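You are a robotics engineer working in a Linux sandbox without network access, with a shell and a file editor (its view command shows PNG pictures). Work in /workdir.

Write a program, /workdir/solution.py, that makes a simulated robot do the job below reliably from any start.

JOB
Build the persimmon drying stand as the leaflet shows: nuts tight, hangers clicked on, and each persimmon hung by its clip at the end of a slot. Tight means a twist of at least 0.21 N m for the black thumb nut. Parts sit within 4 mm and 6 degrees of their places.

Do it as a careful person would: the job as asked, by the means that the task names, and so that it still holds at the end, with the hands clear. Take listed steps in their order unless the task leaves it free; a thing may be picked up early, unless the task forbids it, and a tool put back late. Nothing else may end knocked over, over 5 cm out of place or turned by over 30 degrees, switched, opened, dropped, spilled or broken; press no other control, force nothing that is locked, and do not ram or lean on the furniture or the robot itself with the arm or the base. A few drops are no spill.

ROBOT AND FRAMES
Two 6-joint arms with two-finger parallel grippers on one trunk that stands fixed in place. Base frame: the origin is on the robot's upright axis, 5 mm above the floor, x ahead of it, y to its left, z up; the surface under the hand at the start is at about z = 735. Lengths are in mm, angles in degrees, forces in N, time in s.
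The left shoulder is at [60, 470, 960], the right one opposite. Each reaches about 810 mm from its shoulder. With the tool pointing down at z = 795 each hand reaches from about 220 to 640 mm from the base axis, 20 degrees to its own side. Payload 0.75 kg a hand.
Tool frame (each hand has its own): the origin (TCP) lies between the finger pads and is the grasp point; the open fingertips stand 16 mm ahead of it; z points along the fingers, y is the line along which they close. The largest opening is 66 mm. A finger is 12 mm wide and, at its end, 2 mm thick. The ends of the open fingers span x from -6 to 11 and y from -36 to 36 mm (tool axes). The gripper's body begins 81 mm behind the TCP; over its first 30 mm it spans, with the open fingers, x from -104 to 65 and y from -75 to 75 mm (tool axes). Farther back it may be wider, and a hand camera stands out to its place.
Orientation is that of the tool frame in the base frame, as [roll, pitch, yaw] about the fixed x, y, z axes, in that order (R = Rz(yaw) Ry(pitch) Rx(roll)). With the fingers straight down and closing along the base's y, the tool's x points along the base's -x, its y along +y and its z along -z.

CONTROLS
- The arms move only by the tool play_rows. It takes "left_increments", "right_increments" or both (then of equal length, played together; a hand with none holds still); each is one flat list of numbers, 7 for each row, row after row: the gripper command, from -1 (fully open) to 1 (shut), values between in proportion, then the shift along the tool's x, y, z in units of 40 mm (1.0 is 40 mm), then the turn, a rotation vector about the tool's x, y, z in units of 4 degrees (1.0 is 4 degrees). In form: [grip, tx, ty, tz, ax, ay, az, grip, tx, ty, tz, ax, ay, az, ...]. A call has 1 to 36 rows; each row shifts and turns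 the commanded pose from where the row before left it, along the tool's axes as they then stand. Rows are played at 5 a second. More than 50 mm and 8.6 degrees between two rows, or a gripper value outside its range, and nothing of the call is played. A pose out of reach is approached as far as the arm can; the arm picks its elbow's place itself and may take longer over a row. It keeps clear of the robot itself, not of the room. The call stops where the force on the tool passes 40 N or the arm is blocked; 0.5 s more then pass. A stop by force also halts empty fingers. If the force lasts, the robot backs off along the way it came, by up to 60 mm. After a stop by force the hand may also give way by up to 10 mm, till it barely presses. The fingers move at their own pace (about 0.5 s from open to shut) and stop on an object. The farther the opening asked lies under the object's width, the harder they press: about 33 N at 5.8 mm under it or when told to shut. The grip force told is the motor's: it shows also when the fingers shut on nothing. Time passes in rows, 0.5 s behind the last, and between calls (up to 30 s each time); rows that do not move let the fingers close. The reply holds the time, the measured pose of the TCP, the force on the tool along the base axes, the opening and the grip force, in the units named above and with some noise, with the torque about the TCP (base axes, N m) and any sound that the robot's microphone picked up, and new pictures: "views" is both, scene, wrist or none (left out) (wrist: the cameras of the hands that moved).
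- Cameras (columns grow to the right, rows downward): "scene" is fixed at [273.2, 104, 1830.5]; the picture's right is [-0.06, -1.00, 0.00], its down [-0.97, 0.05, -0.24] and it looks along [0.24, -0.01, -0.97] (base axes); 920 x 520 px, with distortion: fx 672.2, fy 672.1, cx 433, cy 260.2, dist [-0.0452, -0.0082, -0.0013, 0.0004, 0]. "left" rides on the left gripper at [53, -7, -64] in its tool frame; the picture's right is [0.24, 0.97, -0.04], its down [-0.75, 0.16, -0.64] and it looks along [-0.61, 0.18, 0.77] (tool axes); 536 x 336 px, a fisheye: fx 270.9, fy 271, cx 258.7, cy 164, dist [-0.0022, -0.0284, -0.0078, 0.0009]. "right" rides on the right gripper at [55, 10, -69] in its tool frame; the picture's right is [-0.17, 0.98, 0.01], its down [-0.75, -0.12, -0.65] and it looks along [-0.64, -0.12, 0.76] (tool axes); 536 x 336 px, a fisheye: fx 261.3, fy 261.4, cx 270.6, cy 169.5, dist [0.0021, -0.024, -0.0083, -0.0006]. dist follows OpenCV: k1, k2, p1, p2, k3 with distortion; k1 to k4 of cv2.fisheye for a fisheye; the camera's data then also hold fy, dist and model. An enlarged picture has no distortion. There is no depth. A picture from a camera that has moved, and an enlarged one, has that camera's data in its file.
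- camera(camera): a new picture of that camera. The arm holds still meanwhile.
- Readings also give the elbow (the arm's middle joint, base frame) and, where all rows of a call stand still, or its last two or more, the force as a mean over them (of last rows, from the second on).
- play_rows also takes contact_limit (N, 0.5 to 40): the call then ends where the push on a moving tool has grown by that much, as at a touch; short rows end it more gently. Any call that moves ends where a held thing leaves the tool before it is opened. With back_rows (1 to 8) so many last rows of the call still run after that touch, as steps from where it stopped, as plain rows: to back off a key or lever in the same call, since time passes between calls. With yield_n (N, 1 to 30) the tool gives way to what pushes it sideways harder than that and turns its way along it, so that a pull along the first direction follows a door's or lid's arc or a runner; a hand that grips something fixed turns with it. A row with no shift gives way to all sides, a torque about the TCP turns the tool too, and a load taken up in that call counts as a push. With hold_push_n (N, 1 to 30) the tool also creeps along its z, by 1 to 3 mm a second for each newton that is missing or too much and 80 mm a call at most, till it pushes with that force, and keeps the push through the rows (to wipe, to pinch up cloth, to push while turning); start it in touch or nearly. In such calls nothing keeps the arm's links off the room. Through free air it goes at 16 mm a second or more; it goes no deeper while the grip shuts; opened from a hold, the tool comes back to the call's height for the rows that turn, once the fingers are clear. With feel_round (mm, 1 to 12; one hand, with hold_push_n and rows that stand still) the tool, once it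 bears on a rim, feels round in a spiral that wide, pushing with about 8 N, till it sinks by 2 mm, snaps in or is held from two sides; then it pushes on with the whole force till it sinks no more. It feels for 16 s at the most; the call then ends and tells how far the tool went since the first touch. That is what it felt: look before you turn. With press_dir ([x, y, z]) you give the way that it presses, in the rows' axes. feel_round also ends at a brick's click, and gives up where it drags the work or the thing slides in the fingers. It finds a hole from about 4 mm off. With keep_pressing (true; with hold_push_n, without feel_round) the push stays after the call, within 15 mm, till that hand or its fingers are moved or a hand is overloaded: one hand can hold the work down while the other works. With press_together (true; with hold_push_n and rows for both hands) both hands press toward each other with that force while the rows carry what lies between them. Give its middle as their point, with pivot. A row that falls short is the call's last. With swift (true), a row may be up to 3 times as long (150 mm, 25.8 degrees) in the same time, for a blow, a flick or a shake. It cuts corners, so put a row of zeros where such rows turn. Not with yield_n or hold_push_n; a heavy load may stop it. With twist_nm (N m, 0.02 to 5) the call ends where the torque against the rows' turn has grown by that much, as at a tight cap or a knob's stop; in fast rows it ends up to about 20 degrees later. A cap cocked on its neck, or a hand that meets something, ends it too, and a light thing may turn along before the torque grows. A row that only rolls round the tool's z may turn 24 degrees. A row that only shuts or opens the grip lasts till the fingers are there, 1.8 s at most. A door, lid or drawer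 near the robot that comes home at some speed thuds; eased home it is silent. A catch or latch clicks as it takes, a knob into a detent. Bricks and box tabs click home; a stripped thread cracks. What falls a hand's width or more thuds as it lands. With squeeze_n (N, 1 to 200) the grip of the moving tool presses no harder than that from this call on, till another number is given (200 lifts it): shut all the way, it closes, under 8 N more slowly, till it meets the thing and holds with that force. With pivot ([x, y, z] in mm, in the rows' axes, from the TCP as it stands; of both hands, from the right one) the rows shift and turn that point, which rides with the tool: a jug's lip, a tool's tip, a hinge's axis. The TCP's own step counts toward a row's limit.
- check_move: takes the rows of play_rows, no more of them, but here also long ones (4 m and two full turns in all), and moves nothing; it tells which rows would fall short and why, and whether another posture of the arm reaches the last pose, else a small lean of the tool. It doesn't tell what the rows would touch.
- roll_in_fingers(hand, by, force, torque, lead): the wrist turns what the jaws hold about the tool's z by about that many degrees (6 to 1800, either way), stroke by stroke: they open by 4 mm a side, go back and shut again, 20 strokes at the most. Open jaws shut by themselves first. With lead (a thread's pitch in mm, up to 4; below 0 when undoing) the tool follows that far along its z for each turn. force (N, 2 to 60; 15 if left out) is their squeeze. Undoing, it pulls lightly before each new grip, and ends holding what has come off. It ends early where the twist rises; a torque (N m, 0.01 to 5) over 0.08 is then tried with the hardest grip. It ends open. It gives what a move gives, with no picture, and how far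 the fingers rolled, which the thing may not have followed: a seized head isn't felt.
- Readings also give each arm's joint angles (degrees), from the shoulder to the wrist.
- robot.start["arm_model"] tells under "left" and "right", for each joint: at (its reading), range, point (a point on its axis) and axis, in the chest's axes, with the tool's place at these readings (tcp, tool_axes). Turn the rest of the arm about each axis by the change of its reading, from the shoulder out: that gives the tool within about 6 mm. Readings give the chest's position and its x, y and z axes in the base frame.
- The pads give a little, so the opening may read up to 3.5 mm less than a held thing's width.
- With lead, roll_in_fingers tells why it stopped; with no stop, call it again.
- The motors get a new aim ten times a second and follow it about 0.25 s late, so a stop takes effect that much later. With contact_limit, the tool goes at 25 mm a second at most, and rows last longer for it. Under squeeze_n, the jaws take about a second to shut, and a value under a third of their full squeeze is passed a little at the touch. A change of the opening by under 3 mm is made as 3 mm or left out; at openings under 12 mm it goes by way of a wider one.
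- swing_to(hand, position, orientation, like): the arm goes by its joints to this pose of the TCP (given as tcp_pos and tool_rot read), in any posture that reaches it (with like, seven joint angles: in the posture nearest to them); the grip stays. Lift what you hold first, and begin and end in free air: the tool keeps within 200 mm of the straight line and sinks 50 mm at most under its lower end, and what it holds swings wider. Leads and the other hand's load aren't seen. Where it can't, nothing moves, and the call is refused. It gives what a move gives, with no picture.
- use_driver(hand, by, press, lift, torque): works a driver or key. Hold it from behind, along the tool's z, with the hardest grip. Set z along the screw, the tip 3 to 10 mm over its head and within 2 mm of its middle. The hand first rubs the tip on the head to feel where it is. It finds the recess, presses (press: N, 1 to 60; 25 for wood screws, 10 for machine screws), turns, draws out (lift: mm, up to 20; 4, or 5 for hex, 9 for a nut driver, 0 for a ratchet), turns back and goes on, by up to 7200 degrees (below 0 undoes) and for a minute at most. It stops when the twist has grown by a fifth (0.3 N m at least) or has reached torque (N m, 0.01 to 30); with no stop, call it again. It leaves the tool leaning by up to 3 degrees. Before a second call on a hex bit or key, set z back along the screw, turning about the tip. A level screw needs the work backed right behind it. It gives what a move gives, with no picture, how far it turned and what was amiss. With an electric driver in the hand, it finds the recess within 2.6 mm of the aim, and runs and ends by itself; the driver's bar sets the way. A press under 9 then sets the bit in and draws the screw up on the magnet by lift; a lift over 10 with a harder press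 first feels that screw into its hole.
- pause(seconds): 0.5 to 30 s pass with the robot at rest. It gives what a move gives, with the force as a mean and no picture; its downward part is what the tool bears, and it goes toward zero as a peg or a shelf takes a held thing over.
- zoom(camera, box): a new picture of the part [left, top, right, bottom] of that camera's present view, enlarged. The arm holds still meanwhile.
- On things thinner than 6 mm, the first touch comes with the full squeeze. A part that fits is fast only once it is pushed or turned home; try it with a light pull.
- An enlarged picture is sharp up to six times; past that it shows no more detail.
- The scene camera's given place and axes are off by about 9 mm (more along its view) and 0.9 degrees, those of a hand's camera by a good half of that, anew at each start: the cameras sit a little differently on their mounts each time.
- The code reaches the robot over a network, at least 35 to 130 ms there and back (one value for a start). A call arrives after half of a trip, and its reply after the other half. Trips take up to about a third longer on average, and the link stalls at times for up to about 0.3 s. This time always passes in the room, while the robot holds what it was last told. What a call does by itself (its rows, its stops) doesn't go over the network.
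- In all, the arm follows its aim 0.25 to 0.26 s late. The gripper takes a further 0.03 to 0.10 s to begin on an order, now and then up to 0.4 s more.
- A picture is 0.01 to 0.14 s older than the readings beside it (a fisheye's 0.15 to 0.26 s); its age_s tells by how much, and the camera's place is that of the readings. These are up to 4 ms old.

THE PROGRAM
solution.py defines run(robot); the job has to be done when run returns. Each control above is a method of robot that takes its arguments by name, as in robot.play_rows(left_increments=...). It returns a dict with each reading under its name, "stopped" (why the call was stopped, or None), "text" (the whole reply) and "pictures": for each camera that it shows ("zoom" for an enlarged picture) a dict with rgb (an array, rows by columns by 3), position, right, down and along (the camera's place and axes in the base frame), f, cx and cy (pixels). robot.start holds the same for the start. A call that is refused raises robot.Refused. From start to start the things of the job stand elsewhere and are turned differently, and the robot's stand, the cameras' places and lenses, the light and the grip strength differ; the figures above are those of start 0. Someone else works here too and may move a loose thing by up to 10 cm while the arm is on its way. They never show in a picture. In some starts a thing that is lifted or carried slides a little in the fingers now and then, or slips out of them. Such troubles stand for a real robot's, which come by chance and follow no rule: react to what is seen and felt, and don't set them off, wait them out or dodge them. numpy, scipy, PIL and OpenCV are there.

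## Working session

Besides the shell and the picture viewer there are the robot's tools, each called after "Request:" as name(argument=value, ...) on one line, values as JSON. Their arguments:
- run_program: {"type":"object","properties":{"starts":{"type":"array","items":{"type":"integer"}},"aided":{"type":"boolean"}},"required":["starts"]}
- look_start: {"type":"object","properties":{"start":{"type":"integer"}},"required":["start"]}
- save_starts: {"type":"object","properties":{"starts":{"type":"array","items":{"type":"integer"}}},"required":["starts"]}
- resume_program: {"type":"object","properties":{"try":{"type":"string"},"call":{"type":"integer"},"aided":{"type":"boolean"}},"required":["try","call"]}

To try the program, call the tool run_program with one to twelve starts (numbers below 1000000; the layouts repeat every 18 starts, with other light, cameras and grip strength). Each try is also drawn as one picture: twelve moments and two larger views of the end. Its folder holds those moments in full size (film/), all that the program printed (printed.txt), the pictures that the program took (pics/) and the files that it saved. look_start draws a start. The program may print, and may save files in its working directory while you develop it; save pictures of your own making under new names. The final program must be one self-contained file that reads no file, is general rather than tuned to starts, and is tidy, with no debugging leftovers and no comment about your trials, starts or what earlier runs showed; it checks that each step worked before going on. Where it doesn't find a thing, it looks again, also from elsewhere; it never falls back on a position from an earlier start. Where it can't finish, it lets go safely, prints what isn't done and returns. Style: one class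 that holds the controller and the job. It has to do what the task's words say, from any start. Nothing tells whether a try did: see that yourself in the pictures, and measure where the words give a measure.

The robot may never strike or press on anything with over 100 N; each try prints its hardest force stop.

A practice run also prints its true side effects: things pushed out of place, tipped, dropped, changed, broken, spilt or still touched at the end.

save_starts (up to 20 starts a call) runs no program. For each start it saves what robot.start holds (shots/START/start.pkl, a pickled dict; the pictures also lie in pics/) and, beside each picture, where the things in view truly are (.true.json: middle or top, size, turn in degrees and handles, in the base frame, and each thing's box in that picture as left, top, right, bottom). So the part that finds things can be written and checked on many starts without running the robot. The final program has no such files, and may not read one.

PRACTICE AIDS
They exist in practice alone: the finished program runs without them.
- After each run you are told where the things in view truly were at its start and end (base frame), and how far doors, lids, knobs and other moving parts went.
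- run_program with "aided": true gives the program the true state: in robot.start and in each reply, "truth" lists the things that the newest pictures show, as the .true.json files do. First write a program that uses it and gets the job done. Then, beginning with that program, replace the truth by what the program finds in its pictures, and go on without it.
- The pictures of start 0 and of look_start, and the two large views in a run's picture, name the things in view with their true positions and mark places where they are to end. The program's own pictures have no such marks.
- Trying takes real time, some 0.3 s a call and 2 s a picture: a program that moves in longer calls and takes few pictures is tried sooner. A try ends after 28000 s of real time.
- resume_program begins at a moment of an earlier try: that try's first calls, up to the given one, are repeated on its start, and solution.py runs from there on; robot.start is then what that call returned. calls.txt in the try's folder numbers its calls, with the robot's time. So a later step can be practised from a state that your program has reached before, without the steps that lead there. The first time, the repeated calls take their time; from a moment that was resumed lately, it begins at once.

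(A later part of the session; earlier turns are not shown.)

```bash
cd /workdir; cat src/30_vision.py src/40_state.py
```

```text
# ------------------------------------------------------------------------------------------------- pictures

def camera_pose(picture):
    u, _, vt = np.linalg.svd(np.column_stack([picture['right'], picture['down'], picture['along']]))
    return pose(picture['position'], u @ vt)


def project(lens, points):
    """Pixels of points that are given in the camera's frame."""
    x, y, z = np.moveaxis(np.asarray(points, float), -1, 0)
    if lens.get('model') == 'fisheye':
        r = np.maximum(np.hypot(x, y), 1e-9)
        t = np.minimum(np.arctan2(r, z), 1.45)
        k = t * np.polyval([*lens['dist'][::-1], 1], t * t) / r
    else:
        k = 1 / np.maximum(z, 1.0)
        if lens.get('model') == 'radial':
            r2 = np.minimum((x * x + y * y) * k * k, 1.5)
            k = k * (1 + lens['dist'][0] * r2 + lens['dist'][1] * r2 * r2)
    return np.stack([lens['cx'] + lens['f'] * k * x, lens['cy'] + lens.get('fy', lens['f']) * k * y], -1)


def in_view(lens, points, border=3):
    pixels, size = project(lens, points), np.array(lens['rgb'].shape[1::-1])
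    return (points[..., 2] > 15) & (pixels > border).all(-1) & (pixels < size - 1 - border).all(-1)


def colours_at(picture, pixels, blur):
    """The picture's colours at an array of rows of pixels, blurred over about that many pixels."""
    level = 2**int(np.clip(np.round(np.log2(blur)), 0, 3))
    blurred = picture.setdefault('blurred', {})
    if level not in blurred:
        blurred[level] = cv2.GaussianBlur(picture['rgb'].astype(np.float32), (0, 0), 0.7 * level)
    return cv2.remap(blurred[level], pixels.astype(np.float32), None, cv2.INTER_LINEAR, borderMode=cv2.BORDER_REPLICATE)


def likeness(picture, colours, material):
    """How much colours look like a material."""
    r, g, b = np.moveaxis(colours, -1, 0)
    total, top = r + g + b + 12, np.maximum(np.maximum(r, g), b)
    light = top / picture['light']
    if material in (PALE, BROWN, ORANGE):
        return ramp((r - b) / total, 0.04, 0.12) * ramp((r - g) / total, -0.05, -0.01)
    if material == GREEN:
        return ramp((g - r) / total, 0.08, 0.16) * ramp((g - b) / total, 0.08, 0.17)
    if material == BLACK:
        return ramp(light, 0.62, 0.38) * ramp(np.abs(g - r) / total, 0.3, 0.15)
    if material in (HOLE, FINGER):
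        return ramp(light, 1.1, 0.5)
    if material == WHITE:
        return ramp(np.minimum(np.minimum(r, g), b) / (top + 1), 0.55, 0.75) * ramp(light, 0.2, 0.6)
    return np.ones_like(r)


def fitness(picture, before, after, sides):
    """How well the colours on the two sides of edges (a row for each edge) go with the materials expected there."""
    out = np.ones(before.shape[:-1])
    for pair in np.unique(sides, axis=0):
        rows = (sides == pair).all(1)
        for colours, own, opposite in ((before[rows], *pair), (after[rows], *pair[::-1])):
            if own != AIR:
                out[rows] *= 0.1 + 0.9 * likeness(picture, colours, own)
            elif opposite not in (STEEL, WHITE):
                out[rows] *= 1 - 0.55 * likeness(picture, colours, opposite)
    return out


def contrast(before, after):
    step = ((after - before)**2).sum(-1) / ((before + after).sum(-1) * 2 / 3 + 16)
    return step / (step + 0.36)


def outline(picture, solids, T, scenery=None, spacing=3.0, most=300):
    """Marks on a body's visible edges: the point, its pixel, the way across the edge and the materials on both sides."""
    eye, ends = np.linalg.inv(T)[:3, 3], []
    for s in solids:
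        pairs = s['corners'][s['edges']]
        front = np.einsum('efk,ek->ef', s['normals'], eye - pairs[:, 0]) > 0
        sharp = (s['normals'][:, 0] * s['normals'][:, 1]).sum(1) < 0.6
        ends.append(pairs[(front[:, 0] != front[:, 1]) | (front.all(1) & sharp)])
    ends = np.concatenate(ends)
    seen = project(picture, carry(T, ends))
    count = np.clip(np.linalg.norm(seen[:, 1] - seen[:, 0], axis=1) / spacing, 1, 150).astype(int)
    edge = np.repeat(np.arange(len(ends)), count)
    way = ends[edge, 1] - ends[edge, 0]
    points = ends[edge, 0] + np.concatenate([(np.arange(n) + 0.5) / n for n in count])[:, None] * way
    keep = some_of(np.flatnonzero(in_view(picture, carry(T, points))), 3 * most)
    there, ahead = carry(T, points[keep]), carry(T, points[keep] + 0.1 * unit(way[keep]))
    pixels = project(picture, there)
    across = unit(project(picture, ahead) - pixels)[:, ::-1] * [1, -1]
    beside = np.concatenate([pixels - 0.1 * across, pixels + 0.1 * across]) - [picture['cx'], picture['cy']]
    hits = cast(scenery or [(solids, T)], unit(np.column_stack([beside, np.full(len(beside), picture['f'])])))
    reach, normal, material = (a.reshape(2, len(there), *a.shape[1:]) for a in hits)
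    if solids[0]['material'] == FINGER:
        material[material < FINGER] = AIR
    elif solids[0]['material'] != BLACK:
        material[(material == HIDDEN) & (reach > reach.min(0) + 3)] = AIR
    visible = (np.abs(reach.min(0) - np.linalg.norm(there, axis=1)) < 1) & (material != HIDDEN).all(0)
    visible &= ~((material == FINGER).any(0) & (material == BLACK).any(0))
    differs = (material[0] != material[1]) | (np.abs(reach[0] - reach[1]) > 2) | ((normal[0] * normal[1]).sum(1) < 0.8)
    keep = some_of(np.flatnonzero(visible & differs), most)
    return dict(points=there[keep], pixels=pixels[keep], across=across[keep], sides=material[:, keep].T)


def some_of(items, most):
    return items[np.linspace(0, len(items) - 1, min(most, len(items))).astype(int)]


def edges_near(picture, marks, span):
    """For each mark the five likeliest edges within a span of pixels across it: their offsets and strengths."""
    coarse = max(1.0, span / 14)
    offsets = coarse * np.arange(-span / coarse - 3.5, span / coarse + 3.6, 0.5)
    at = marks['pixels'][:, None] + offsets[:, None] * marks['across'][:, None]
    along = coarse * marks['across'][:, None, ::-1] * [1, -1]
    line = sum(colours_at(picture, at + k * along, coarse) for k in (-1.2, 0, 1.2)) / 3
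    step = np.linalg.norm(line[:, 8:-4] - line[:, 4:-8], axis=2)
    left, middle, right = step[:, :-2], step[:, 1:-1], step[:, 2:]
    peak = (middle >= left) & (middle > right)
    where = offsets[7:-7] + peak * coarse * 0.25 * (left - right) / np.minimum(left - 2 * middle + right, -1e-6)
    strength = peak * contrast(line[:, 5:-9], line[:, 9:-5])
    strength *= fitness(picture, line[:, 2:-12], line[:, 12:-2], marks['sides'])
    best = np.argsort(-strength, axis=1)[:, :5]
    return np.take_along_axis(where, best, 1), np.take_along_axis(strength, best, 1)


def match_edges(slopes, where, strength, weight, wide, narrow, starts):
    """Finds the state, with a unit normal prior, that moves the marks onto edges.

    The tolerance of each mark shrinks from wide to narrow. Gives the best state that any of the starts leads to,
    its information matrix and how well each mark is met.
    """
    states, trust = starts, weight * np.minimum(1, 2 * strength.max(1))
    for t in np.linspace(0, 1.2, 11):
        sigma = wide * (narrow / wide)**min(t, 1)
        share = strength * np.exp(-0.5 * ((where - (states @ slopes.T)[..., None]) / sigma[:, None])**2)
        total = share.sum(2)
        pull = slopes.T * (trust * total / (total + 0.15) / sigma**2)[:, None]
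        information = pull @ slopes + np.eye(slopes.shape[1])
        states = np.linalg.solve(information, pull @ ((share * where).sum(2) / (total + 1e-9))[..., None])[..., 0]
    met = (strength * np.exp(-0.5 * ((where - (states @ slopes.T)[..., None]) / (1.7 * narrow[:, None]))**2)).max(2)
    best = np.argmax(met @ weight / weight.sum() - 0.004 * (states**2).sum(1))
    return states[best], information[best], met[best]


# -------------------------------------------------------------------------------------------------- the job

COUNT = {'sole': 1, 'beam': 1, 'persimmon': 6, 'post': 2, 'block': 1, 'hanger': 3, 'nut': 2}
# The turn about its upright axis after which a part looks the same.
PERIOD = {'sole': 180, 'beam': 180, 'persimmon': 15, 'post': 90, 'block': 180, 'hanger': 180, 'nut': 36}
# How far a part that has fallen may have rolled about its x axis.
ROLLS = {'beam': (90, 180), 'persimmon': (30, 68, 90, 115), 'post': (90,), 'hanger': (90, 180), 'nut': (90, 180)}
STEPS = [('sole',), ('post', -1), ('post', 1), ('beam',), ('nut', -1), ('twist', -1), ('nut', 1), ('twist', 1),
         *(('hanger', notch) for notch in (-1, 0, 1)), *(('persimmon', notch, end) for end in (1, -1) for notch in (-1, 0, 1))]
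TABLE_HEIGHT = 738.0
WORK_AREA = np.array([[195.0, -570.0], [830.0, 570.0]])
SCENE_DOUBT = [10, 10, 12, 0.9, 0.9, 0.9]
ON_TABLE = np.array([1, 1, 0.02, 0.01, 0.01, 1])
IN_HAND = np.array([0.7, 0.2, 0.7, 0.5, 1.2, 0.5])
SLIP = np.array([4, 0.3, 4, 1.5, 10, 1.5])
JOLT = np.array([7, 7, 0.1, 0.05, 0.05, 4])
HOME = np.array([350.0, 0.0])
MAKESHIFT = 5.0  # the cost of a grip that only serves to bring a part nearer
# Where parts may be pinched: the point, the line along which the fingers close, the width, and a cost.
GRIPS = {
    'post': [((0, 0, z), axis, 26, cost) for z, cost in ((55, 0), (72, 0.2), (88, 0.5)) for axis in (X, Y)],
    'beam': [((0, 0, 11), Y, 28, 0)],
    'nut': [((0, 0, 8.5), turn(a * UP) @ X, 28.5, 0) for a in range(0, 180, 36)],
    'hanger': [((0, 0, 26.5), X, 26, 0), ((0, 0, 26.5), Y, 16, 0), ((0, 0, 7), X, 36, MAKESHIFT)]
    + [((x, 0, 15), Y, 28, MAKESHIFT) for x in (-52, -32, 32, 52)],
    'persimmon': [((0, 0, 73), turn(a * UP) @ X, 15, 0) for a in range(0, 180, 15)],
}
# The points of each part that have to meet what bears it.
KEYS = {'post': [(0, 0, -TENON)], 'beam': [(-SPAN, 0, 0), (SPAN, 0, 0)], 'nut': [(0, 0, 0)],
        'hanger': [(0, -14, 0), (0, 14, 0)], 'persimmon': [(0, 0, HEAD_LOW - 6)]}
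PAD = np.array([3.0, 0.0, 12.0])  # the point of the tool with which the fingers pinch
FRUIT_SQUEEZE = 7.0
STROKE, LEAD = 324.0, 1.3  # the wrist's turn from grip to grip, and a nut's way for each full turn
TIGHT = 0.37  # N m as read, with the wrist's friction and a margin in it
GAPE = 16.0  # how much wider than a part the fingers open
BACK_OFF = pose(-50 * UP)
LIFT = 38 * UP
# Views from above all things for the left hand, mirrored for the right: x, y, height, heading, lean, bank.
SURVEY = [(400, 170, 240, -35, 25, 0), (430, 340, 250, -10, 0, 0), (350, 330, 250, 0, 35, 0),
          (370, 20, 230, 0, 15, -28), (400, 200, 240, 55, 0, 0), (440, 260, 230, -30, -25, 0),
          (520, 250, 240, -85, 10, 20), (500, 330, 240, -150, -5, 0)]


def kind_of(name):
    return name.split()[0]


@lru_cache
def grips(kind, scale, down):
    """Ways to hold a part for which this direction is down: poses of the tool in its frame, widths and costs."""
    out = []
    for (point, axis, width, cost), sign, lean in product(GRIPS[kind], (-1, 1), range(-70, 71, 5)):
        across = sign * axis
        if abs(across @ down) < 0.35:
            along = turn(lean * across) @ unit(down - (across @ down) * across)
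            R = np.column_stack([np.cross(across, along), across, along])
            tool = pose(scale * np.array(point) - R @ (PAD * UP if kind == 'nut' else PAD), R)
            if distance([(SHAPES[kind], pose(rotation=scale * np.eye(3)))], carry(tool, hull_of(scale * width + 4)), 1) > 0:
                out.append((tool, scale * width, cost + (lean / 55)**2))
    return out


class StandBuilder:
    """Controller and job. A step that does not work out raises RuntimeError, and is tried again from a fresh look."""

    def __init__(self, robot):
        self.robot, self.reply = robot, robot.start
        self.lenses = robot.start['pictures']
        self.random = np.random.default_rng(0)
        self.joints = {hand: backward(hand, read_pose(robot.start, hand)) for hand in SIDE}
        self.aim = dict(self.joints)
        self.slack = {hand: SLACK.copy() for hand in SIDE}
        self.sense = {hand: np.zeros(6, int) for hand in SIDE}  # 1 for the joints that last turned forward
        self.jaws = {hand: -1.0 for hand in SIDE}
        self.bias = {hand: np.zeros(6) for hand in SIDE}
        self.last_view = {hand: forward(hand, self.joints[hand]) for hand in SIDE}
        self.scale = 1.0
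        self.way_out = {hand: 60 * UP for hand in SIDE}
        self.fitted = {}  # the steps that are done, each with its part
        self.clicked = False
        self.parts = [kind if n == 1 else f'{kind} {i + 1}' for kind, n in COUNT.items() for i in range(n)]
        frames = ['table', 'scene camera', *self.parts]
        frames += [hand + piece for hand in SIDE for piece in ('', ' shoulder', ' camera', ' joints')]
        self.slot = {name: slice(6 * i + 1, 6 * i + 7) for i, name in enumerate(frames)}
        self.covariance = 1e-6 * np.eye(6 * len(frames) + 1)
        self.corrections = np.zeros(len(self.covariance))
        self.parent, self.local = {}, {}
        self.put('table', None, flat_pose(0, 0, TABLE_HEIGHT))
        self.put('scene camera', None, camera_pose(self.lenses['scene']))
        for hand in SIDE:
            self.put(hand + ' shoulder', None, pose(SHOULDER[hand]))
            self.put(hand + ' camera', hand, inverse(read_pose(robot.start, hand)) @ camera_pose(self.lenses[hand]))
        self.doubt_everything()

    # ---- what is known: a tree of frames, each with six entries in the filter's state; entry 0 is the kit's scale

    def put(self, name, parent, local, spread=0.0):
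        """Sets a frame anew, at a pose in its parent."""
        self.parent[name], self.local[name] = parent, local
        self.covariance[self.slot[name]] = self.covariance[:, self.slot[name]] = 0
        self.doubt(name, np.maximum(spread, 1e-3))

    def doubt(self, name, spread):
        """A frame may have shifted and turned by about that much, in its parent's axes; a held part turns at the pads."""
        T = self.local.get(name, np.eye(4))
        effect = np.kron(np.eye(2), T[:3, :3].T)
        if name in self.parts and self.parent[name] in SIDE:
            effect[:3, 3:] = RAD * np.cross(carry(inverse(T), PAD), T[:3, :3]).T
        self.covariance[self.slot[name], self.slot[name]] += effect @ np.diag(np.ones(6) * spread)**2 @ effect.T

    def doubt_everything(self):
        """Keeps all estimates, but trusts them no more than at the outset; the parts may be off all together."""
        self.covariance = 1e-6 * np.eye(len(self.covariance))
        self.covariance[0, 0] = 0.05**2
        self.doubt('table', [0, 0, 8, 0.05, 0.05, 0])
        self.doubt('scene camera', SCENE_DOUBT)
        for hand in SIDE:
            self.put(hand, hand + ' shoulder', np.eye(4))
            self.doubt(hand + ' shoulder', [5, 4, 3, 0.5, 0.5, 0])
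            self.doubt(hand + ' joints', [0.9, 0.6, 0.8, 2.5, 2.5, 3])
            self.doubt(hand + ' camera', [5, 5, 5, 0.5, 0.5, 0.5])
        together = np.zeros((len(self.covariance), 2))
        for name in self.known():
            self.doubt(name, 9 * ON_TABLE + (kind_of(name) == 'post'))
            together[self.slot[name]][:3] = 30 * self.local[name][:2, :3].T
        self.covariance += together @ together.T

    def forget(self, name):
        self.parent.pop(name, None)

    def known(self, kind=None):
        return [name for name in self.parts if self.root(name) in self.parent and kind in (None, kind_of(name))]

    def root(self, name):
        """The part that lies on the table or in a hand and bears this one."""
        return self.root(self.parent[name]) if self.parent.get(name) in self.parts else name

    def remember(self):
        return dict(self.parent), dict(self.local), dict(self.bias), self.scale, self.corrections, self.covariance.copy()

    def recall(self, memory):
        self.parent, self.local, self.bias = (dict(table) for table in memory[:3])
        self.scale, self.corrections, self.covariance = memory[3], memory[4], memory[5].copy()

    def correct(self, change):
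        self.scale += change[0]
        self.corrections = self.corrections + change
        for name in self.local:
            step = change[self.slot[name]]
            self.local[name] = self.local[name] @ pose(step[:3], turn(step[3:]))
        for hand in SIDE:
            self.bias[hand] = self.bias[hand] + change[self.slot[hand + ' joints']]

    def drift(self, joints):
        """What the joints' biases don't explain of a hand's place changes as the hand moves."""
        for hand in SIDE:
            now = forward(hand, joints[hand])
            shift, angle = gap(now, self.last_view[hand])
            kept = np.exp(-shift / 200 - angle / 60)
            self.last_view[hand], self.local[hand] = now, blend(np.eye(4), self.local[hand], kept)
            self.covariance[self.slot[hand]] *= kept
            self.covariance[:, self.slot[hand]] *= kept
            self.doubt(hand, np.sqrt(1 - kept**2) * np.repeat([0.6, 0.15], 3) + np.repeat([0.06, 0.04], 3))

    def where(self, name, joints=None):
        if name in SIDE:
            return self.mounting(name) @ forward(name, (joints or self.joints)[name] + self.bias[name]) @ self.local[name]
        return self.where(self.parent[name], joints) @ self.local[name] if self.parent[name] else self.local[name]

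    def mounting(self, hand):
        return self.local[hand + ' shoulder'] @ pose(-SHOULDER[hand])

    def angles(self, hand, T):
        """The joint readings at which a hand truly has this pose."""
        return backward(hand, inverse(self.mounting(hand)) @ T @ inverse(self.local[hand])) - self.bias[hand]

    def twists(self, name, joints):
        """How a frame moves for each entry of the state: shift at the base's origin, and turn in radians."""
        out = self.twists(self.parent[name], joints) if self.parent[name] else np.zeros((6, len(self.covariance)))
        if name in SIDE:
            _, points, axes = chain(name, joints[name] + self.bias[name])
            out[:, self.slot[name + ' joints']] = RAD * np.vstack([np.cross(points, axes).T, axes.T])
        T = self.where(name, joints)
        R = T[:3, :3]
        out[:, self.slot[name]] = np.block([[R, RAD * np.cross(T[:3, 3], R.T).T], [0 * R, RAD * R]])
        return out

    def sized(self, T):
        return pose(T[:3, 3], self.scale * T[:3, :3])

    def point(self, name, nominal):
        """Where points of a part's nominal shape are."""
        return carry(self.sized(self.where(name)), nominal)

    def bodies(self, names, moment=None):
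        """The solids of parts and hands with their placements, now or at the moment of a picture."""
        out = []
        for name in names:
            T = self.where(name, moment and moment['joints'])
            if name in SIDE:
                opening = moment['openings'][name] if moment else self.opening(name)
                out += [(FINGERS[s], T @ pose(s * opening / 2 * Y)) for s in FINGERS]
            else:
                out.append((SHAPES[kind_of(name)], self.sized(T)))
        return out

    def scenery(self, picture):
        """All that may hide something in a picture, in its camera's frame."""
        joints, bodies = picture['joints'], self.bodies([*self.known(), *SIDE], picture)
        for hand in SIDE:
            bodies.append((PALM if picture['camera'] == hand + ' camera' else PALM + BRACKET, self.where(hand, joints)))
            points = carry(self.mounting(hand), chain(hand, joints[hand] + self.bias[hand])[1])
            for a, b in zip(points[1:3], points[2:4]):
                across = 85 * unit(np.cross(b - a, UP))
                bodies.append((LIMB, pose(a, np.column_stack([across, np.cross(unit(b - a), across), b - a]))))
        view = self.view(picture)
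        return [(solids, view @ T) for solids, T in bodies]
```

```bash
cd /workdir; cat src/50_seeing.py
```

```text
    # ---- seeing

    def snap(self, camera, points, margin=10.0):
        """An enlarged picture of these points, in a list that is empty if they are out of view."""
        lens = self.lenses[camera]
        size = np.array(lens['rgb'].shape[1::-1])
        points = carry(inverse(self.where(camera + ' camera')), np.atleast_2d(points))
        points = points[in_view(lens, points) & (unit(points)[:, 2] > 0.7)]
        if not len(points):
            return []
        pixels = project(lens, points)
        border = np.clip(margin * lens['f'] / np.linalg.norm(points, axis=1, keepdims=True), 12, 45)
        low, high = (pixels - border).min(0), (pixels + border).max(0)
        grow = np.maximum(size[1] / 5 - (high - low), 0) / 2
        corners = [int(v) for v in (*np.maximum(low - grow, 0), *np.minimum(high + grow, size - 1))]
        picture = dict(self.robot.zoom(camera=camera, box=corners)['pictures']['zoom'])
        picture.update(camera=camera + ' camera', joints=dict(self.joints),
                       openings={hand: self.opening(hand) for hand in SIDE},
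                       light=max(np.percentile(picture['rgb'][::4, ::4].max(-1), 80), 90))
        self.drift(self.joints)
        return [picture]

    def measure(self, names, picture, root, within, shrink):
        """Yields the marks of each body: how the whitened state moves them, the edges near them and their weights."""
        joints, scenery = picture['joints'], self.scenery(picture)
        camera, sway = self.where(picture['camera'], joints), self.twists(picture['camera'], joints)
        for name in names:
            for solids, T in self.bodies([name], picture):
                marks = outline(picture, solids, inverse(camera) @ T, scenery, most=100 + 200 // len(names))
                points, count = marks['points'], len(marks['points'])
                if count < 12:
                    continue
                depth, density = points[:, 2:], picture['f'] / points[:, 2]
                slope = np.column_stack([marks['across'], -(marks['across'] * points[:, :2] / depth).sum(1)])
                slope, points = density[:, None] * slope @ camera[:3, :3].T, carry(camera, points)
                slopes = np.hstack([slope, np.cross(points, slope)]) @ (self.twists(name, joints) - sway)
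                slopes[:, 0] = (slope * (points - T[:3, 3])).sum(1) / self.scale * (name not in SIDE)
                slopes = slopes @ root
                faceted = (marks['sides'] == ORANGE).any(1) & (marks['sides'] != WHITE).all(1)
                noise = np.maximum(0.7, (0.2 if name in SIDE else 0.35 + 0.45 * faceted) * density)
                span = np.percentile(np.minimum(3 * np.linalg.norm(slopes, axis=1), within * density), 80)
                span = max(min(span, 130) * shrink, 4 * np.median(noise))
                where, strength = edges_near(picture, marks, span)
                yield dict(slopes=slopes, where=where, strength=strength, weight=np.full(count, min(0.3, 25 / count)),
                           wide=np.maximum(span / 3, noise), narrow=np.maximum(span / 12 * (shrink > 0), noise),
                           border=marks['sides'][:, 0] != marks['sides'][:, 1])

    def fit(self, names, pictures, within=80.0, least=0.5, head_start=0.0):
        """Fits the edges of parts or fingers to pictures, and updates the filter if they fit. Gives how well, or 0."""
        memory = self.remember()
        root = np.linalg.cholesky(self.covariance + 1e-10 * np.eye(len(self.covariance)))
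        moved = head_start / np.diag(root)
        for shrink in (1, 0.35, 0.12, 0) if within > 5 else (1, 0.4, 0):
            found = [m for picture in pictures for m in self.measure(names, picture, root, within, shrink)]
            if not found:
                self.recall(memory)
                return 0
            m = {key: np.concatenate([one[key] for one in found]) for key in found[0]}
            effect = m['slopes'] * (np.sqrt(m['weight']) / m['narrow'])[:, None]
            sizes, axes = np.linalg.eigh(effect.T @ effect)
            axes = axes[:, sizes >= min(0.003, sizes[-1])]
            starts = self.random.normal(size=(30 if shrink == 1 and within > 5 else 1, axes.shape[1]))
            starts[0] = moved @ axes
            state, information, met = match_edges(m['slopes'] @ axes, m['where'] + (m['slopes'] @ moved)[:, None],
                                                  m['strength'], m['weight'], m['wide'], m['narrow'], starts)
            self.correct(root @ (axes @ state - moved))
            moved = axes @ state
        weight = m['weight'] * np.where(m['border'], 1, 0.2)
        quality = met @ weight / (weight.sum() + 0.5)
        if quality < least or moved @ moved > 30 + len(state):
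            self.recall(memory)
            return 0
        gained = root @ axes
        self.covariance -= gained @ (np.eye(len(state)) - np.linalg.inv(information)) @ gained.T
        self.covariance = (self.covariance + self.covariance.T) / 2
        return quality

    def follow(self, name, pictures):
        """Fits a part that most likely is where it was, but may have slid. Gives how well, or 0."""
        memory, root = self.remember(), self.root(name)
        still = self.fit([name], pictures)
        kept = self.remember()
        self.recall(memory)
        self.doubt(root, SLIP if self.parent[root] in SIDE else JOLT)
        moved = self.fit([name], pictures, least=max(still + 0.06, 0.6))
        if not moved:
            self.recall(kept)
        return moved or still

    def view(self, picture):
        """From the base frame to that of a picture's camera."""
        return inverse(self.where(picture['camera'], picture['joints']))

    def in_sight(self, name, picture):
        """Whether most of a part would show in a picture."""
        T = self.view(picture) @ self.sized(self.where(name))
        points = carry(T, some_of(SKINS[kind_of(name)], 80))
        own, first = (cast(bodies, unit(points))[0] for bodies in ([(SHAPES[kind_of(name)], T)], self.scenery(picture)))
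        return np.mean(in_view(picture, points) & (first > np.minimum(own, np.linalg.norm(points, axis=1)) - 3)) > 0.6

    def coloured(self, kind, pictures, points):
        """Which points have a kind's colour in the pictures."""
        votes, views = np.zeros(len(points)), np.zeros(len(points))
        for picture in pictures:
            there = carry(self.view(picture), points)
            like = likeness(picture, colours_at(picture, project(picture, there)[None], 2)[0], SHAPES[kind][0]['material'])
            seen = in_view(picture, there)
            votes, views = votes + seen * like, views + seen
        return votes > 0.45 * views

    def candidates(self, kind, pictures, area, attitudes):
        """Poses within an area of the table at which a kind's outline shows in the pictures, the likeliest first."""
        solids, extent = SHAPES[kind], np.ptp(SKINS[kind], axis=0)
        found = []
        for attitude in attitudes:
            reach = max(3.0, 0.04 * (np.abs(attitude[:2, :3]) @ extent).max())
            base = self.sized(self.where('table') @ attitude)
            grid = np.array(list(product(*(np.arange(a, b, 1.7 * reach) for a, b in area.T), [0.0])))
            core = carry(base, solids[0]['middle'])
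            grid = grid[self.coloured(kind, pictures, grid + core) & ~covered(self.bodies(self.known()), grid + core, 3)]
            tiles = np.floor(grid / (30 * reach))
            for tile in np.unique(tiles, axis=0):
                spots = grid[(tiles == tile).all(1)]
                middle = spots.mean(0)
                views = []
                for picture in pictures:
                    view = self.view(picture)
                    if in_view(picture, carry(view, middle + core), 15):
                        views.append((np.linalg.norm(carry(view, middle + core)) / picture['f'], len(views), picture, view))
                period = PERIOD[kind] if tilt_of(attitude) < 1 else 360
                for yaw in np.arange(0, period, 9) if period > 20 else [0]:
                    turned = flat_pose(0, 0, 0, yaw) @ base
                    score, count = np.zeros(len(spots)), 20
                    for _, _, picture, view in sorted(views)[:3]:
                        marks = outline(picture, solids, view @ shifted(turned, middle), most=70)
                        border = (marks['sides'] == AIR).any(1)
                        if border.sum() < 8:
                            continue
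                        there = marks['points'][border, None] + (spots - middle) @ view[:3, :3].T
                        step = reach * picture['f'] / there[..., 2].mean()
                        pixels, across = project(picture, there), step * marks['across'][border, None]
                        before, after = (colours_at(picture, pixels + s * across, step / 2) for s in (-1, 1))
                        seen = in_view(picture, there)
                        score += (seen * contrast(before, after)**3 * fitness(picture, before, after, marks['sides'][border])).sum(0)
                        count += seen.sum(0)
                    score /= count
                    found += [(score[i], flat_pose(*spots[i], yaw) @ attitude) for i in np.argsort(-score)[:12]]
        found.sort(key=lambda item: -item[0])
        chosen = []
        for score, T in found:
            if score > 0.25 and len(chosen) < 30 * len(attitudes) and all(
                    gap(T, other)[0] > 12 or abs(tilt_of(T) - tilt_of(other)) > 1 for other in chosen):
                chosen.append(T)
        return [T for T in chosen if self.is_vacant(kind, self.where('table') @ T)]

    def attitudes(self, kind, fallen):
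        """How a kind is laid out on the table, or all the ways in which it may have fallen on the table or the sole."""
        out = [flat_pose(0, 0, self.scale * SOLE_TOP * (kind == 'post'))]
        if fallen and kind in ROLLS:
            for roll, height in list(product((0, *ROLLS[kind]), (0, SOLE_TOP)))[1 + (kind == 'post'):]:
                R = turn(roll * X)
                middle, low = R @ SHAPES[kind][0]['middle'], (SKINS[kind] @ R[2]).min()
                out.append(pose(self.scale * np.array([*-middle[:2], height - low]), R))
        return out

    def search(self, names, pictures, area=WORK_AREA, fallen=False):
        """Looks for parts of one kind in the pictures. Tells if all were found."""
        kind, names = kind_of(names[0]), list(names)
        attitudes, least = self.attitudes(kind, fallen), 0.6 if fallen else 0.5
        level = ON_TABLE * max(4.0, 0.03 * np.ptp(SKINS[kind][:, 0]))
        rated = []
        for T in self.candidates(kind, pictures, area, attitudes)[:2 * len(names) + 3 * len(attitudes)]:
            for spread, handicap in [(level, 0), (np.array([5, 5, 6, 9, 9, 6]), 0.05)][:1 + fallen]:
                memory = self.remember()
                self.put(names[0], 'table', T, spread)
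                rated.append((self.fit(names[:1], pictures) - handicap, self.local[names[0]], spread))
                self.recall(memory)
        for quality, T, spread in sorted(rated, key=lambda item: -item[0]):
            if names and quality > least and self.is_vacant(kind, self.where('table') @ T):
                self.put(names[0], 'table', T, spread)
                if self.fit(names[:1], pictures):
                    names.pop(0)
                else:
                    self.forget(names[0])
        return not names

    def is_vacant(self, kind, T):
        others = [name for name in self.known() if {kind, kind_of(name)} != {'post', 'block'}]
        core = SHAPES[kind][0]['middle']
        return distance(self.bodies(others), carry(self.sized(T), core + 0.7 * (SKINS[kind] - core))) > 0

    def overview(self):
        """Pictures of the whole work area by the scene camera."""
        xs, ys = np.linspace(*WORK_AREA[:, 0], 3), np.linspace(*WORK_AREA[:, 1], 4)
        areas = [WORK_AREA] + [np.array([xs[i:i + 2], ys[j:j + 2]]).T for i, j in product(range(2), range(3))]
        return [picture for area in areas
                for picture in self.snap('scene', list(product(*np.linspace(*area, 9).T, [TABLE_HEIGHT])), 50)]

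    def survey(self):
        """Finds all parts, and calibrates cameras and arms on them."""
        for hand in SIDE:
            self.anchor(hand)
            self.swing(hand, [self.parking(hand)])
        overview, pictures = self.overview(), []
        self.put('scene camera', None, self.local['scene camera'], [1, 1, 1, 0.1, 0.1, 0.1])
        self.put('table', None, self.local['table'])
        self.search_missing(overview)
        self.doubt_everything()
        for hand, side in SIDE.items():
            for i, (x, y, height, heading, lean, bank) in enumerate(SURVEY):
                view = pose((x, side * y, TABLE_HEIGHT + height), tool_axes(side * heading, lean, side * bank))
                self.swing(hand, [backward(hand, view)])
                if i < 2:
                    pictures += self.snap(hand, carry(self.where(hand), [(0, -33, 8), (0, 33, 8)]), 20)
                    self.fit([hand], pictures[-1:])
                pictures += self.snap(hand, list(product(*np.linspace(*WORK_AREA, 20).T, [TABLE_HEIGHT])))
                self.fit(self.known(), pictures[-1:])
            self.swing(hand, [self.parking(hand)])
        self.fit(self.known(), overview[:1], least=0.3)
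        self.sort_out(overview + pictures)

    def search_missing(self, pictures):
        for kind in COUNT:
            missing = [name for name in self.parts if kind_of(name) == kind and name not in self.parent]
            if missing:
                self.search(missing, pictures)

    def sort_out(self, pictures):
        """Fits everything afresh to all pictures at once, and replaces the finds that they don't bear out."""
        self.doubt_everything()
        head_start = self.corrections.copy()
        for name in [*self.parts, *SIDE]:
            head_start[self.slot[name]] = 0
        self.fit([*self.known(), *SIDE], pictures, within=5, head_start=head_start)
        self.covariance *= 4
        for name in self.known():
            memory = self.remember()
            confirmed = self.fit([name], pictures, within=3)
            self.recall(memory)
            if not confirmed:
                self.forget(name)
        self.search_missing(pictures)


    def refresh(self):
        """Sees whether everything still is where it was, and finds again what is not."""
        hands = [hand for hand in SIDE if not self.load(hand)]
        for hand in hands:
            self.park(hand)
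        pictures = self.overview()
        for name in self.known():
            if self.parent[name] == 'table' or self.parent[name] == 'sole' and name not in self.fitted.values():
                if name in self.known() and self.in_sight(name, pictures[0]) and not self.follow(name, pictures):
                    self.forget(name)
        for name in self.parts:
            if name not in self.parent:
                self.find(name, pictures, hands)

    def find(self, name, overview, hands):
        """Looks from close by wherever the scene camera shows something like a lost part, and then all over the table."""
        kind, height = kind_of(name), self.where('table')[2, 3] + 20
        hints = [(T[:2, 3], 40) for T in self.candidates(kind, overview, WORK_AREA, self.attitudes(kind, True))]
        hints = [hint for i, hint in enumerate(hints) if all(np.linalg.norm(hint[0] - other) > 35 for other, _ in hints[:i])]
        for spot, reach in hints[:3] + [(np.array(xy), 130) for xy in product((290, 470), (-110, 110, -350, 350))]:
            corners = [(*spot + (reach + np.ptp(SKINS[kind]) / 2) * np.array(way), height) for way in product((-1, 0, 1), repeat=2)]
            pictures = []
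            for hand in sorted(hands, key=lambda hand: -SIDE[hand] * spot[1]):
                pictures += self.snap(hand, corners, 30) if self.watch(hand, (*spot, height), 70.0) else []
            if self.search([name], pictures + overview, np.array([spot - reach, spot + reach]), fallen=True):
                return
```

```bash
cd /workdir; cat src/60_moving.py src/70_handling.py
```

```text
    # ---- moving

    def opening(self, hand):
        return self.reply[hand + '_opening']

    def note(self, reply):
        self.reply = reply
        self.clicked |= any(sound in str(reply.get('heard')) for sound in ('snap', 'click'))
        self.joints = {hand: backward(hand, read_pose(reply, hand)) for hand in SIDE}

    def play(self, aims, swiftest=8.3, **options):
        """Commands a list of joint angles for each given hand, one for each row."""
        paths = {hand: [forward(hand, self.aim[hand])] for hand in aims}
        for row in zip(*aims.values()):
            steps = [(path, path[-1], forward(hand, q)) for (hand, path), q in zip(paths.items(), row)]
            count = 1 + int(max(max(np.divide(gap(A, B), (48, swiftest))) for _, A, B in steps))
            for path, A, B in steps:
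                path += [blend(A, B, (i + 1) / count) for i in range(count)]
        rows = {hand: [[self.jaws[hand], *D[:3, 3] / 40, *turn_of(D) / 4] for D in np.linalg.solve(path[:-1], path[1:])]
                for hand, path in paths.items()}
        for first in range(0, max(map(len, rows.values())), 36):
            self.note(self.robot.play_rows(**options, **{hand + '_increments': np.ravel(rows[hand][first:first + 36]).tolist()
                                                         for hand in aims}))
            if self.reply['stopped']:
                self.aim.update({hand: self.joints[hand] for hand in aims})
                raise RuntimeError(f"the arm was stopped: {self.reply['stopped']}")
        self.aim.update({hand: aims[hand][-1] for hand in aims})

    def anchor(self, hand):
        """Rows count from the last command; this makes it a known one, at which the arm rests."""
        self.aim[hand] = self.joints[hand] + self.slack[hand].mean(0) * burden(hand, self.joints[hand])
        T = forward(hand, self.aim[hand])
        self.note(self.robot.swing_to(hand=hand, position=T[:3, 3].tolist(), like=self.reply[hand + '_joint angles'],
                                      orientation=Rotation.from_matrix(T[:3, :3]).as_euler('xyz', degrees=True).tolist()))

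    def lag(self, hand, q):
        return np.choose(self.sense[hand], self.slack[hand]) * burden(hand, q)

    def learn(self, hand, moved):
        """Notes how far the joints that have just moved freely stay behind their command."""
        q = self.joints[hand]
        error = (self.aim[hand] - q - self.lag(hand, q)) / burden(hand, q)
        self.slack[hand][self.sense[hand], range(6)] += moved * np.clip(error, -1, 1) * [0.1, 0.35, 0.15, 0.05, 0.05, 0.05]

    def lead(self, hand, path):
        """Commands that take the joints along a path in spite of their friction."""
        turns = np.asarray(path) - self.joints[hand]
        first = turns[(np.abs(turns) > STIR).argmax(0), range(6)]
        self.sense[hand] = np.where(np.abs(first) > STIR, first > 0, self.sense[hand])
        q = self.joints[hand]
        aims = [q + self.lag(hand, q)]
        for following in path:
            moving = (np.abs(following - q) > STIR) | ((following > q) == self.sense[hand])
            self.sense[hand], q = np.where(moving, following > q, self.sense[hand]), np.where(moving, following, q)
            aims.append(q + self.lag(hand, q))
        return aims

    def swing(self, hand, stations, pace=34.0):
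        """Goes by the joints through stations, starting and ending softly, and comes to rest."""
        stations = np.array([self.joints[hand], *stations])
        fine = np.concatenate([stations[:1]] + [np.linspace(a, b, 2 + int(np.abs(b - a).max() / 4))[1:]
                                                for a, b in zip(stations, stations[1:])])
        poses = [forward(hand, q) for q in fine]
        rows = np.cumsum([0] + [max(np.divide(gap(A, B), (pace, pace / 5.5))) + 1e-6 for A, B in zip(poses, poses[1:])])
        count = int(rows[-1]) + 4
        speed = np.minimum(np.minimum(np.arange(count) + 0.5, count - 0.5 - np.arange(count)) / 3, 1)
        progress = np.cumsum(speed) / speed.sum() * rows[-1]
        aims = self.lead(hand, np.column_stack([np.interp(progress, rows, angles) for angles in fine.T]))
        self.play({hand: aims + aims[-1:] * 2})
        self.learn(hand, np.abs(aims[-1] - aims[-4]) > 3 * STIR)

    def parking(self, hand):
        return backward(hand, pose((150, 260 * SIDE[hand], TABLE_HEIGHT + 290), tool_axes(-65 * SIDE[hand])))

    def glide(self, hand, T, pace=14.0):
        """Goes straight to a pose."""
        stations = [self.angles(hand, blend(self.where(hand), T, t)) for t in (0.25, 0.5, 0.75, 1)]
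        self.swing(hand, np.clip(stations, *STOPS), pace)

    def miss(self, hand, T, keys):
        """How far points that ride with the hand are from where a pose of the hand would put them."""
        return carry(T, keys) - carry(self.where(hand), keys)

    def nudge(self, hand, T, keys):
        """One small step toward a pose, caring most for some points of the tool and sparing the sticky shoulder."""
        q, care = self.joints[hand], np.array([1, 1, 0.6]) / np.sqrt(len(keys))
        slopes = [jacobian(hand, q, point) for point in carry(forward(hand, q), keys)]
        rows = [care[:, None] * J[:3] for J in slopes] + [0.5 * slopes[0][3:]]
        errors = [*(care * self.miss(hand, T, keys)), 0.5 * turn_of(T @ inverse(self.where(hand))), np.zeros(6)]
        for reluctance in (0.5, 50):
            damping = np.diag([0.3, reluctance, 0.3, 0.1, 0.1, 0.1])
            step = 0.85 * np.linalg.lstsq(np.vstack(rows + [damping]), np.concatenate(errors), rcond=None)[0]
            if (step[1] > 0) == self.sense[hand][1] or abs(step[1]) > 0.35:
                break
        lag = self.lag(hand, q)
        self.sense[hand] = np.where(np.abs(step) > STIR, step > 0, self.sense[hand])
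        self.play({hand: [self.aim[hand] + step + REVERSAL * (self.lag(hand, q) - lag)]})
        self.learn(hand, (self.joints[hand] - q) * (2 * self.sense[hand] - 1) > STIR)

    def settle(self, hand, T, keys=(PAD,), tolerance=1.0):
        for _ in range(8):
            if np.linalg.norm(self.miss(hand, T, keys), axis=1).max() < tolerance:
                return
            self.nudge(hand, T, keys)

    def creep(self, hand, T, keys, back=UP, tolerance=0.7):
        """Comes to a pose from one side in small steps, starting over from a little way back till it arrives in line."""
        for attempt in range(30):
            miss = self.miss(hand, T, keys)
            left = -(miss @ back).mean()
            if left < 0.8 and np.linalg.norm(np.cross(miss, back), axis=1).max() < tolerance * (1 + attempt / 20):
                return
            self.nudge(hand, shifted(T, (5 if left < -0.8 else left - np.clip(left / 2, 0.5, 4)) * back), keys)

    def push(self, hand, T, most, wiggle=0.0, least=0.0, deepest=4.0):
        """Sinks to a pose, pressing harder while it is held up, with a force between least and most at the end.

        Gives how far above the pose it stops.
        """
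        self.sense[hand] = (self.angles(hand, shifted(T, -UP)) > self.angles(hand, T)).astype(int)
        lag = np.where([0, 1, 1, 0, 1, 0], self.lag(hand, self.joints[hand]), self.slack[hand].mean(0))
        self.clicked = False
        force, step, left = 0.0, 2.5, self.where(hand)[2, 3] - T[2, 3]
        for _ in range(40):
            height, q = left, self.angles(hand, shifted(T, max(left - step, min(left - 1.5, -1)) * UP))
            shakes = [turn(a * UP) @ X * wiggle for a in range(0, 360, 60) if wiggle and force > 4 and left > 2]
            self.play({hand: [q + lag + give(hand, q, shake - force * UP) for shake in (*shakes, 0)]})
            left = self.where(hand)[2, 3] - T[2, 3]
            stalled = height - left < 0.5
            if left < -deepest or self.clicked or stalled and force >= (least if left < 1.5 else most):
                break
            force = min(force + 3, most) if stalled else max(force - 2 * max(height - left - step, 0), 0)
            step = np.clip(1.5 * (height - left), 2, 5)
        self.play({hand: [self.joints[hand] + lag]})
        return left

    def roll(self, hand, angle, pace=15.0):
        """Turns the wrist alone. Gives the twist with which the tool then bears on what it holds."""
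        aims = self.aim[hand] + np.outer(np.linspace(0, angle, int(abs(angle) / pace) + 2)[1:], np.eye(6)[5])
        self.sense[hand][5] = angle > 0
        self.play({hand: aims}, swiftest=24)
        return self.reply[hand + '_wrist_torque'][2]

    def set_jaws(self, hand, opening, squeeze=200):
        self.jaws[hand] = float(np.clip(1 - opening / 33, -1, 1))
        self.play({hand: [self.aim[hand]] * 3}, squeeze_n=squeeze)

    def load(self, hand):
        return next((name for name in self.known() if self.parent[name] == hand), None)

    def obstacles(self, without=(), hand=None):
        """The solids in a hand's way: the robot's plinth, the parts and the other hand."""
        bodies = [PLINTH, *self.bodies([name for name in self.known() if name not in without])]
        return bodies + (self.bodies([OTHER[hand]]) + [(PALM + BRACKET, self.where(OTHER[hand]))] if hand else [])

    def room(self, obstacles, points, far=30.0):
        return min(distance(obstacles, points, far), points[:, 2].min() - self.where('table')[2, 3])

    def raised(self, hand, q, height):
        """The posture with the hand at least that high over the table, drawn in if the arm is too short."""
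        T = forward(hand, q)
        T[2, 3] = max(T[2, 3], TABLE_HEIGHT + height)
        wrist = T[:3, 3] - LINKS[4, 0] * T[:3, 2] - SHOULDER[hand]
        T[:2, 3] -= max(np.linalg.norm(wrist[:2]) - np.sqrt(598**2 - wrist[2]**2), 0) * unit(wrist[:2])
        return np.clip(backward(hand, T), *LIMITS)

    def travel(self, hand, goal):
        """Goes to a posture on the lowest of some arched ways that keeps clear of everything, with its load level."""
        load, start = self.load(hand), self.joints[hand]
        points, obstacles = hull_of(self.opening(hand)), self.obstacles([load], hand)
        if load:
            points = np.concatenate([points, carry(self.sized(self.local[load]), SKINS[kind_of(load)])])

        def room_at(q):
            return self.room(obstacles, carry(self.where(hand, {hand: q}), points))

        ends = [(forward(hand, q), room_at(q)) for q in (start, goal)]
        lowest = 150 * (gap(ends[0][0], ends[1][0])[0] > 80)
        best, chosen = -np.inf, None
        for first, second in sorted(product((lowest, 210, 280, 340), repeat=2), key=sum):
            stations = [start, self.raised(hand, start, first), self.raised(hand, goal, second), goal]
            way = [q for a, b in zip(stations, stations[1:]) for q in np.linspace(a, b, 2 + int(np.abs(b - a).max() / 2.5))[1:]]
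            if load:
                way = [levelled(hand, q, up) for q, up in zip(way, np.linspace(*(T[2, :3] for T, _ in ends), len(way)))]
            spare = np.inf
            for q in way:
                wanted = min(25, *(room - 1 + 0.15 * gap(forward(hand, q), T)[0] for T, room in ends))
                spare = min(spare, room_at(q) - wanted)
                if spare < best:
                    break
            if spare > best:
                best, chosen = spare, way
            if best > 0:
                break
        self.swing(hand, chosen, 26.0 if load else 36.0)

    def park(self, hand):
        if gap(forward(hand, self.joints[hand]), forward(hand, self.parking(hand)))[0] > 25:
            self.travel(hand, self.parking(hand))


    # ---- handling parts

    def look(self, names, cameras, focus=None, margin=8.0):
        """Takes pictures of the first part, or of some points, and fits all the parts. Gives those that fit."""
        focus = self.point(names[0], SKINS[kind_of(names[0])]) if focus is None else focus
        pictures = [picture for camera in cameras for picture in self.snap(camera, focus, margin)]
        return [name for name in names if self.follow(name, pictures)]

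    def watch(self, hand, points, berth=45.0):
        """Takes a hand to where its camera sees some points from the side, between its open fingers, if it can."""
        points = np.atleast_2d(points)
        target, eye = points.mean(0), self.local[hand + ' camera'][:3, 3]
        obstacles, hull, options = self.obstacles((), hand), hull_of(66), []
        for skew, lean, reach in product(range(-60, 61, 15), (0, 15, 25, 35), (200, 240, 280, 330)):
            R = tool_axes(heading_of(target - SHOULDER[hand]) + skew, lean)
            T = pose(target - R @ (eye - reach * unit(eye)), R)
            camera, q = carry(T, eye), self.angles(hand, T)
            if np.isfinite(strain(q)) and self.room(obstacles, carry(T, hull), berth) >= berth:
                hits = cast([(solids, shifted(S, -camera)) for solids, S in obstacles], unit(points - camera))[0]
                hidden = np.mean(hits < np.linalg.norm(points - camera, axis=1) - 20)
                options.append((10 * hidden + strain(q) + reach / 200 - lean / 25, len(options), q))
        if options:
            self.set_jaws(hand, 66)
            self.travel(hand, min(options)[2])
        return bool(options)

    def plan(self, name, place, goal, entry, final=False):
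        """The best hand, grip, width and last tool pose that take a part from a place (None: its own) to a goal, or None.

        The part comes in by way of the goal shifted by entry. For its final move it needs a proper grip.
        """
        kind, options = kind_of(name), []
        holder = self.parent[name] if place is None and self.parent[name] in SIDE else None
        place = self.where(name) if place is None else place
        if holder:
            ways = [(inverse(self.local[name]), self.opening(holder), 0)]
        else:
            ways = grips(kind, round(self.scale, 2), tuple(-place[2, :3].round(1)))
        ways = [way for way in ways if not final or self.is_proper(kind, way[0])]
        if not ways:
            return None
        tools, widths, costs = (np.array(column) for column in zip(*ways))
        goals = goal @ np.array([flat_pose(0, 0, 0, yaw) for yaw in range(0, 360, PERIOD[kind])])
        starts, ends = place @ tools, goals[:, None] @ tools

        def stations(T, shift):
            return T, T @ BACK_OFF, shifted(T, shift)

        for hand in [holder] if holder else SIDE:
            total = costs + sum(0.3 * strain(self.angles(hand, T)) for T in stations(starts, LIFT) if not holder)
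            total = total + sum(0.7 * strain(self.angles(hand, T)) for T in stations(ends, entry))
            roll = self.angles(hand, ends)[..., 5] - self.angles(hand, starts)[..., 5]
            total += (roll / (150 if kind == 'persimmon' else 300))**4
            options += [(total[i, j], hand, i, j) for i, j in np.argwhere(np.isfinite(total))]
        obstacles, best, chosen = self.obstacles([name]), np.inf, None

        def crowding(T, j):
            room = self.room(obstacles, carry(T, hull_of(widths[j] + GAPE)))
            return np.inf if room < 0.5 else 3 / (room + 1)

        at_start = {0: 0} if holder else {}
        for total, hand, i, j in sorted(options):
            if total > best - 0.8:
                break
            if j not in at_start:
                at_start[j] = crowding(starts[j], j)
            total += at_start[j]
            total += crowding(ends[i, j], j) if total < best else 0
            if total < best:
                best, chosen = total, (hand, tools[j], widths[j], ends[i, j])
        return chosen

    def is_proper(self, kind, grip):
        """A nut has to lie on the axis of the wrist that turns it, and a hanger has to be pressed by its knob."""
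        x, y, z = carry(grip, PAD * UP) / self.scale
        if kind == 'nut':
            return tilt_of(grip) > 176.5 and np.hypot(x, y) < 2.2 and 5.5 < z < 14
        return kind != 'hanger' or z > PLATE_TOP

    def grasp(self, name, hand, grip, width):
        """Closes a hand on a part."""
        self.park(OTHER[hand])
        self.set_jaws(hand, width + GAPE)
        self.travel(hand, self.angles(hand, self.where(name) @ grip @ BACK_OFF))
        self.doubt(name, 1.5 * ON_TABLE)
        if not self.look([name], [hand]):
            self.forget(name)
            raise RuntimeError(f'the {name} is not where it was')
        T = self.where(name) @ grip
        if gap(self.where(hand), T @ BACK_OFF)[0] > 8:
            self.glide(hand, T @ BACK_OFF)
        self.glide(hand, T @ pose(-5 * UP))
        self.settle(hand, T)
        self.set_jaws(hand, 0, FRUIT_SQUEEZE if kind_of(name) == 'persimmon' else 200)
        if not -5 < self.opening(hand) - width < 3:
            self.let_go(hand, width)
            self.forget(name)
            raise RuntimeError(f'the fingers did not close on the {name}')
        held = inverse(self.where(hand)) @ self.where(name)
        held[1, 3] -= (held @ grip)[1, 3]
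        self.put(name, hand, held, 1.0)

    def check_load(self, hand, *others):
        """Sees how the part sits in the hand, and where other parts in the same view are."""
        name = self.load(hand)
        self.doubt(name, IN_HAND)
        if self.opening(hand) < 6 or name not in self.look([name, *others], [hand]):
            raise RuntimeError(f'the {name} has slipped')

    def let_go(self, hand, width):
        self.set_jaws(hand, width + GAPE)
        self.glide(hand, self.where(hand) @ BACK_OFF)

    def release(self, hand, parent, *others):
        """Leaves the held part where it is, as a piece of its parent, and sees that it stays there."""
        name = self.load(hand)
        self.put(name, parent, inverse(self.where(parent)) @ self.where(name), 1.8)
        self.way_out[hand] = 60 * UP
        self.let_go(hand, self.opening(hand))
        self.doubt('sole', ON_TABLE)
        if name not in self.look([name, *others], [*SIDE, 'scene']):
            self.forget(name)
            raise RuntimeError(f'the {name} has not stayed where it was put')

    def nearest(self, name, goal):
        """Of the poses at a goal that look alike, the one nearest to a part's own."""
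        off = yaw_of(inverse(goal) @ self.where(name))
        return goal @ flat_pose(0, 0, 0, off - wrap(off, PERIOD[kind_of(name)]))

    def tool_for(self, hand, goal):
        """The pose of the hand that puts its part at a goal."""
        name = self.load(hand)
        return self.nearest(name, goal) @ inverse(self.local[name])

    def carry_over(self, name, plan, entry):
        hand, grip, width, end = plan
        if self.load(hand) != name:
            self.grasp(name, hand, grip, width)
            self.glide(hand, shifted(self.where(hand), LIFT), 8.0)
            self.check_load(hand)
        self.park(OTHER[hand])
        self.travel(hand, np.clip(self.angles(hand, shifted(end @ inverse(self.local[name] @ grip), entry)), *STOPS))
        return hand

    def set_down(self, name, places, parent='table', suits=lambda place: True):
        """Moves a part to the first of some places that is free, within reach and suits. Tells if there was one."""
        obstacles = self.obstacles([name, parent])
        for place in places:
            if distance(obstacles, carry(self.sized(place), SKINS[kind_of(name)])) < 16:
                continue
            if plan := suits(place) and self.plan(name, None, place, LIFT):
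                hand = self.carry_over(name, plan, LIFT)
                self.look([name], [hand])
                T = self.tool_for(hand, place)
                self.glide(hand, shifted(T, 6 * UP))
                self.push(hand, T, 3 if kind_of(name) == 'persimmon' else 6)
                self.release(hand, parent)
                return True
        return False

    def spots(self, name, near):
        """Upright places for a part all over the table, the nearest to a point first."""
        grid = sorted(product(range(270, 640, 25), range(-500, 501, 25)), key=lambda xy: np.linalg.norm(xy - near[:2]))
        return [self.where('table') @ flat_pose(x, y, 0, yaw_of(self.where(name))) for x, y in grid]

    def within_reach(self, kind, goal, entry, spoken_for=()):
        """A loose part of a kind, and the plan that takes it to a goal. It is set down nearer if need be."""
        loose = [name for name in self.known(kind) if name not in (*self.fitted.values(), *spoken_for)]
        loose.sort(key=lambda name: gap(self.where(name), goal)[0] + 10 * tilt_of(self.where(name)))
        loose = [name for name in loose if self.parent[name] in SIDE] or loose
        if not loose:
            raise RuntimeError(f'no {kind} is to be seen')
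        for name in loose:
            if plan := self.plan(name, None, goal, entry, final=True):
                return name, plan
        name = loose[0]

        def final_plan(place=None):
            return self.plan(name, place, goal, entry, final=True)

        spots = self.spots(name, (self.where(name) + goal)[:3, 3] / 2)
        if not self.set_down(name, spots, suits=final_plan):
            self.set_down(name, [self.seat('sole', 0, y, SOLE_TOP) for y in (-40, 40)], 'sole')
            self.set_down(name, spots, suits=final_plan)
        if plan := final_plan():
            return name, plan
        raise RuntimeError(f'the {name} cannot be brought to its place')

    def fetch(self, step, entry):
        """Brings a loose part to the place of a step, shifted by entry. Gives the part and the hand that holds it."""
        name, plan = self.within_reach(step[0], self.place(*step), entry)
        return name, self.carry_over(name, plan, entry)
```

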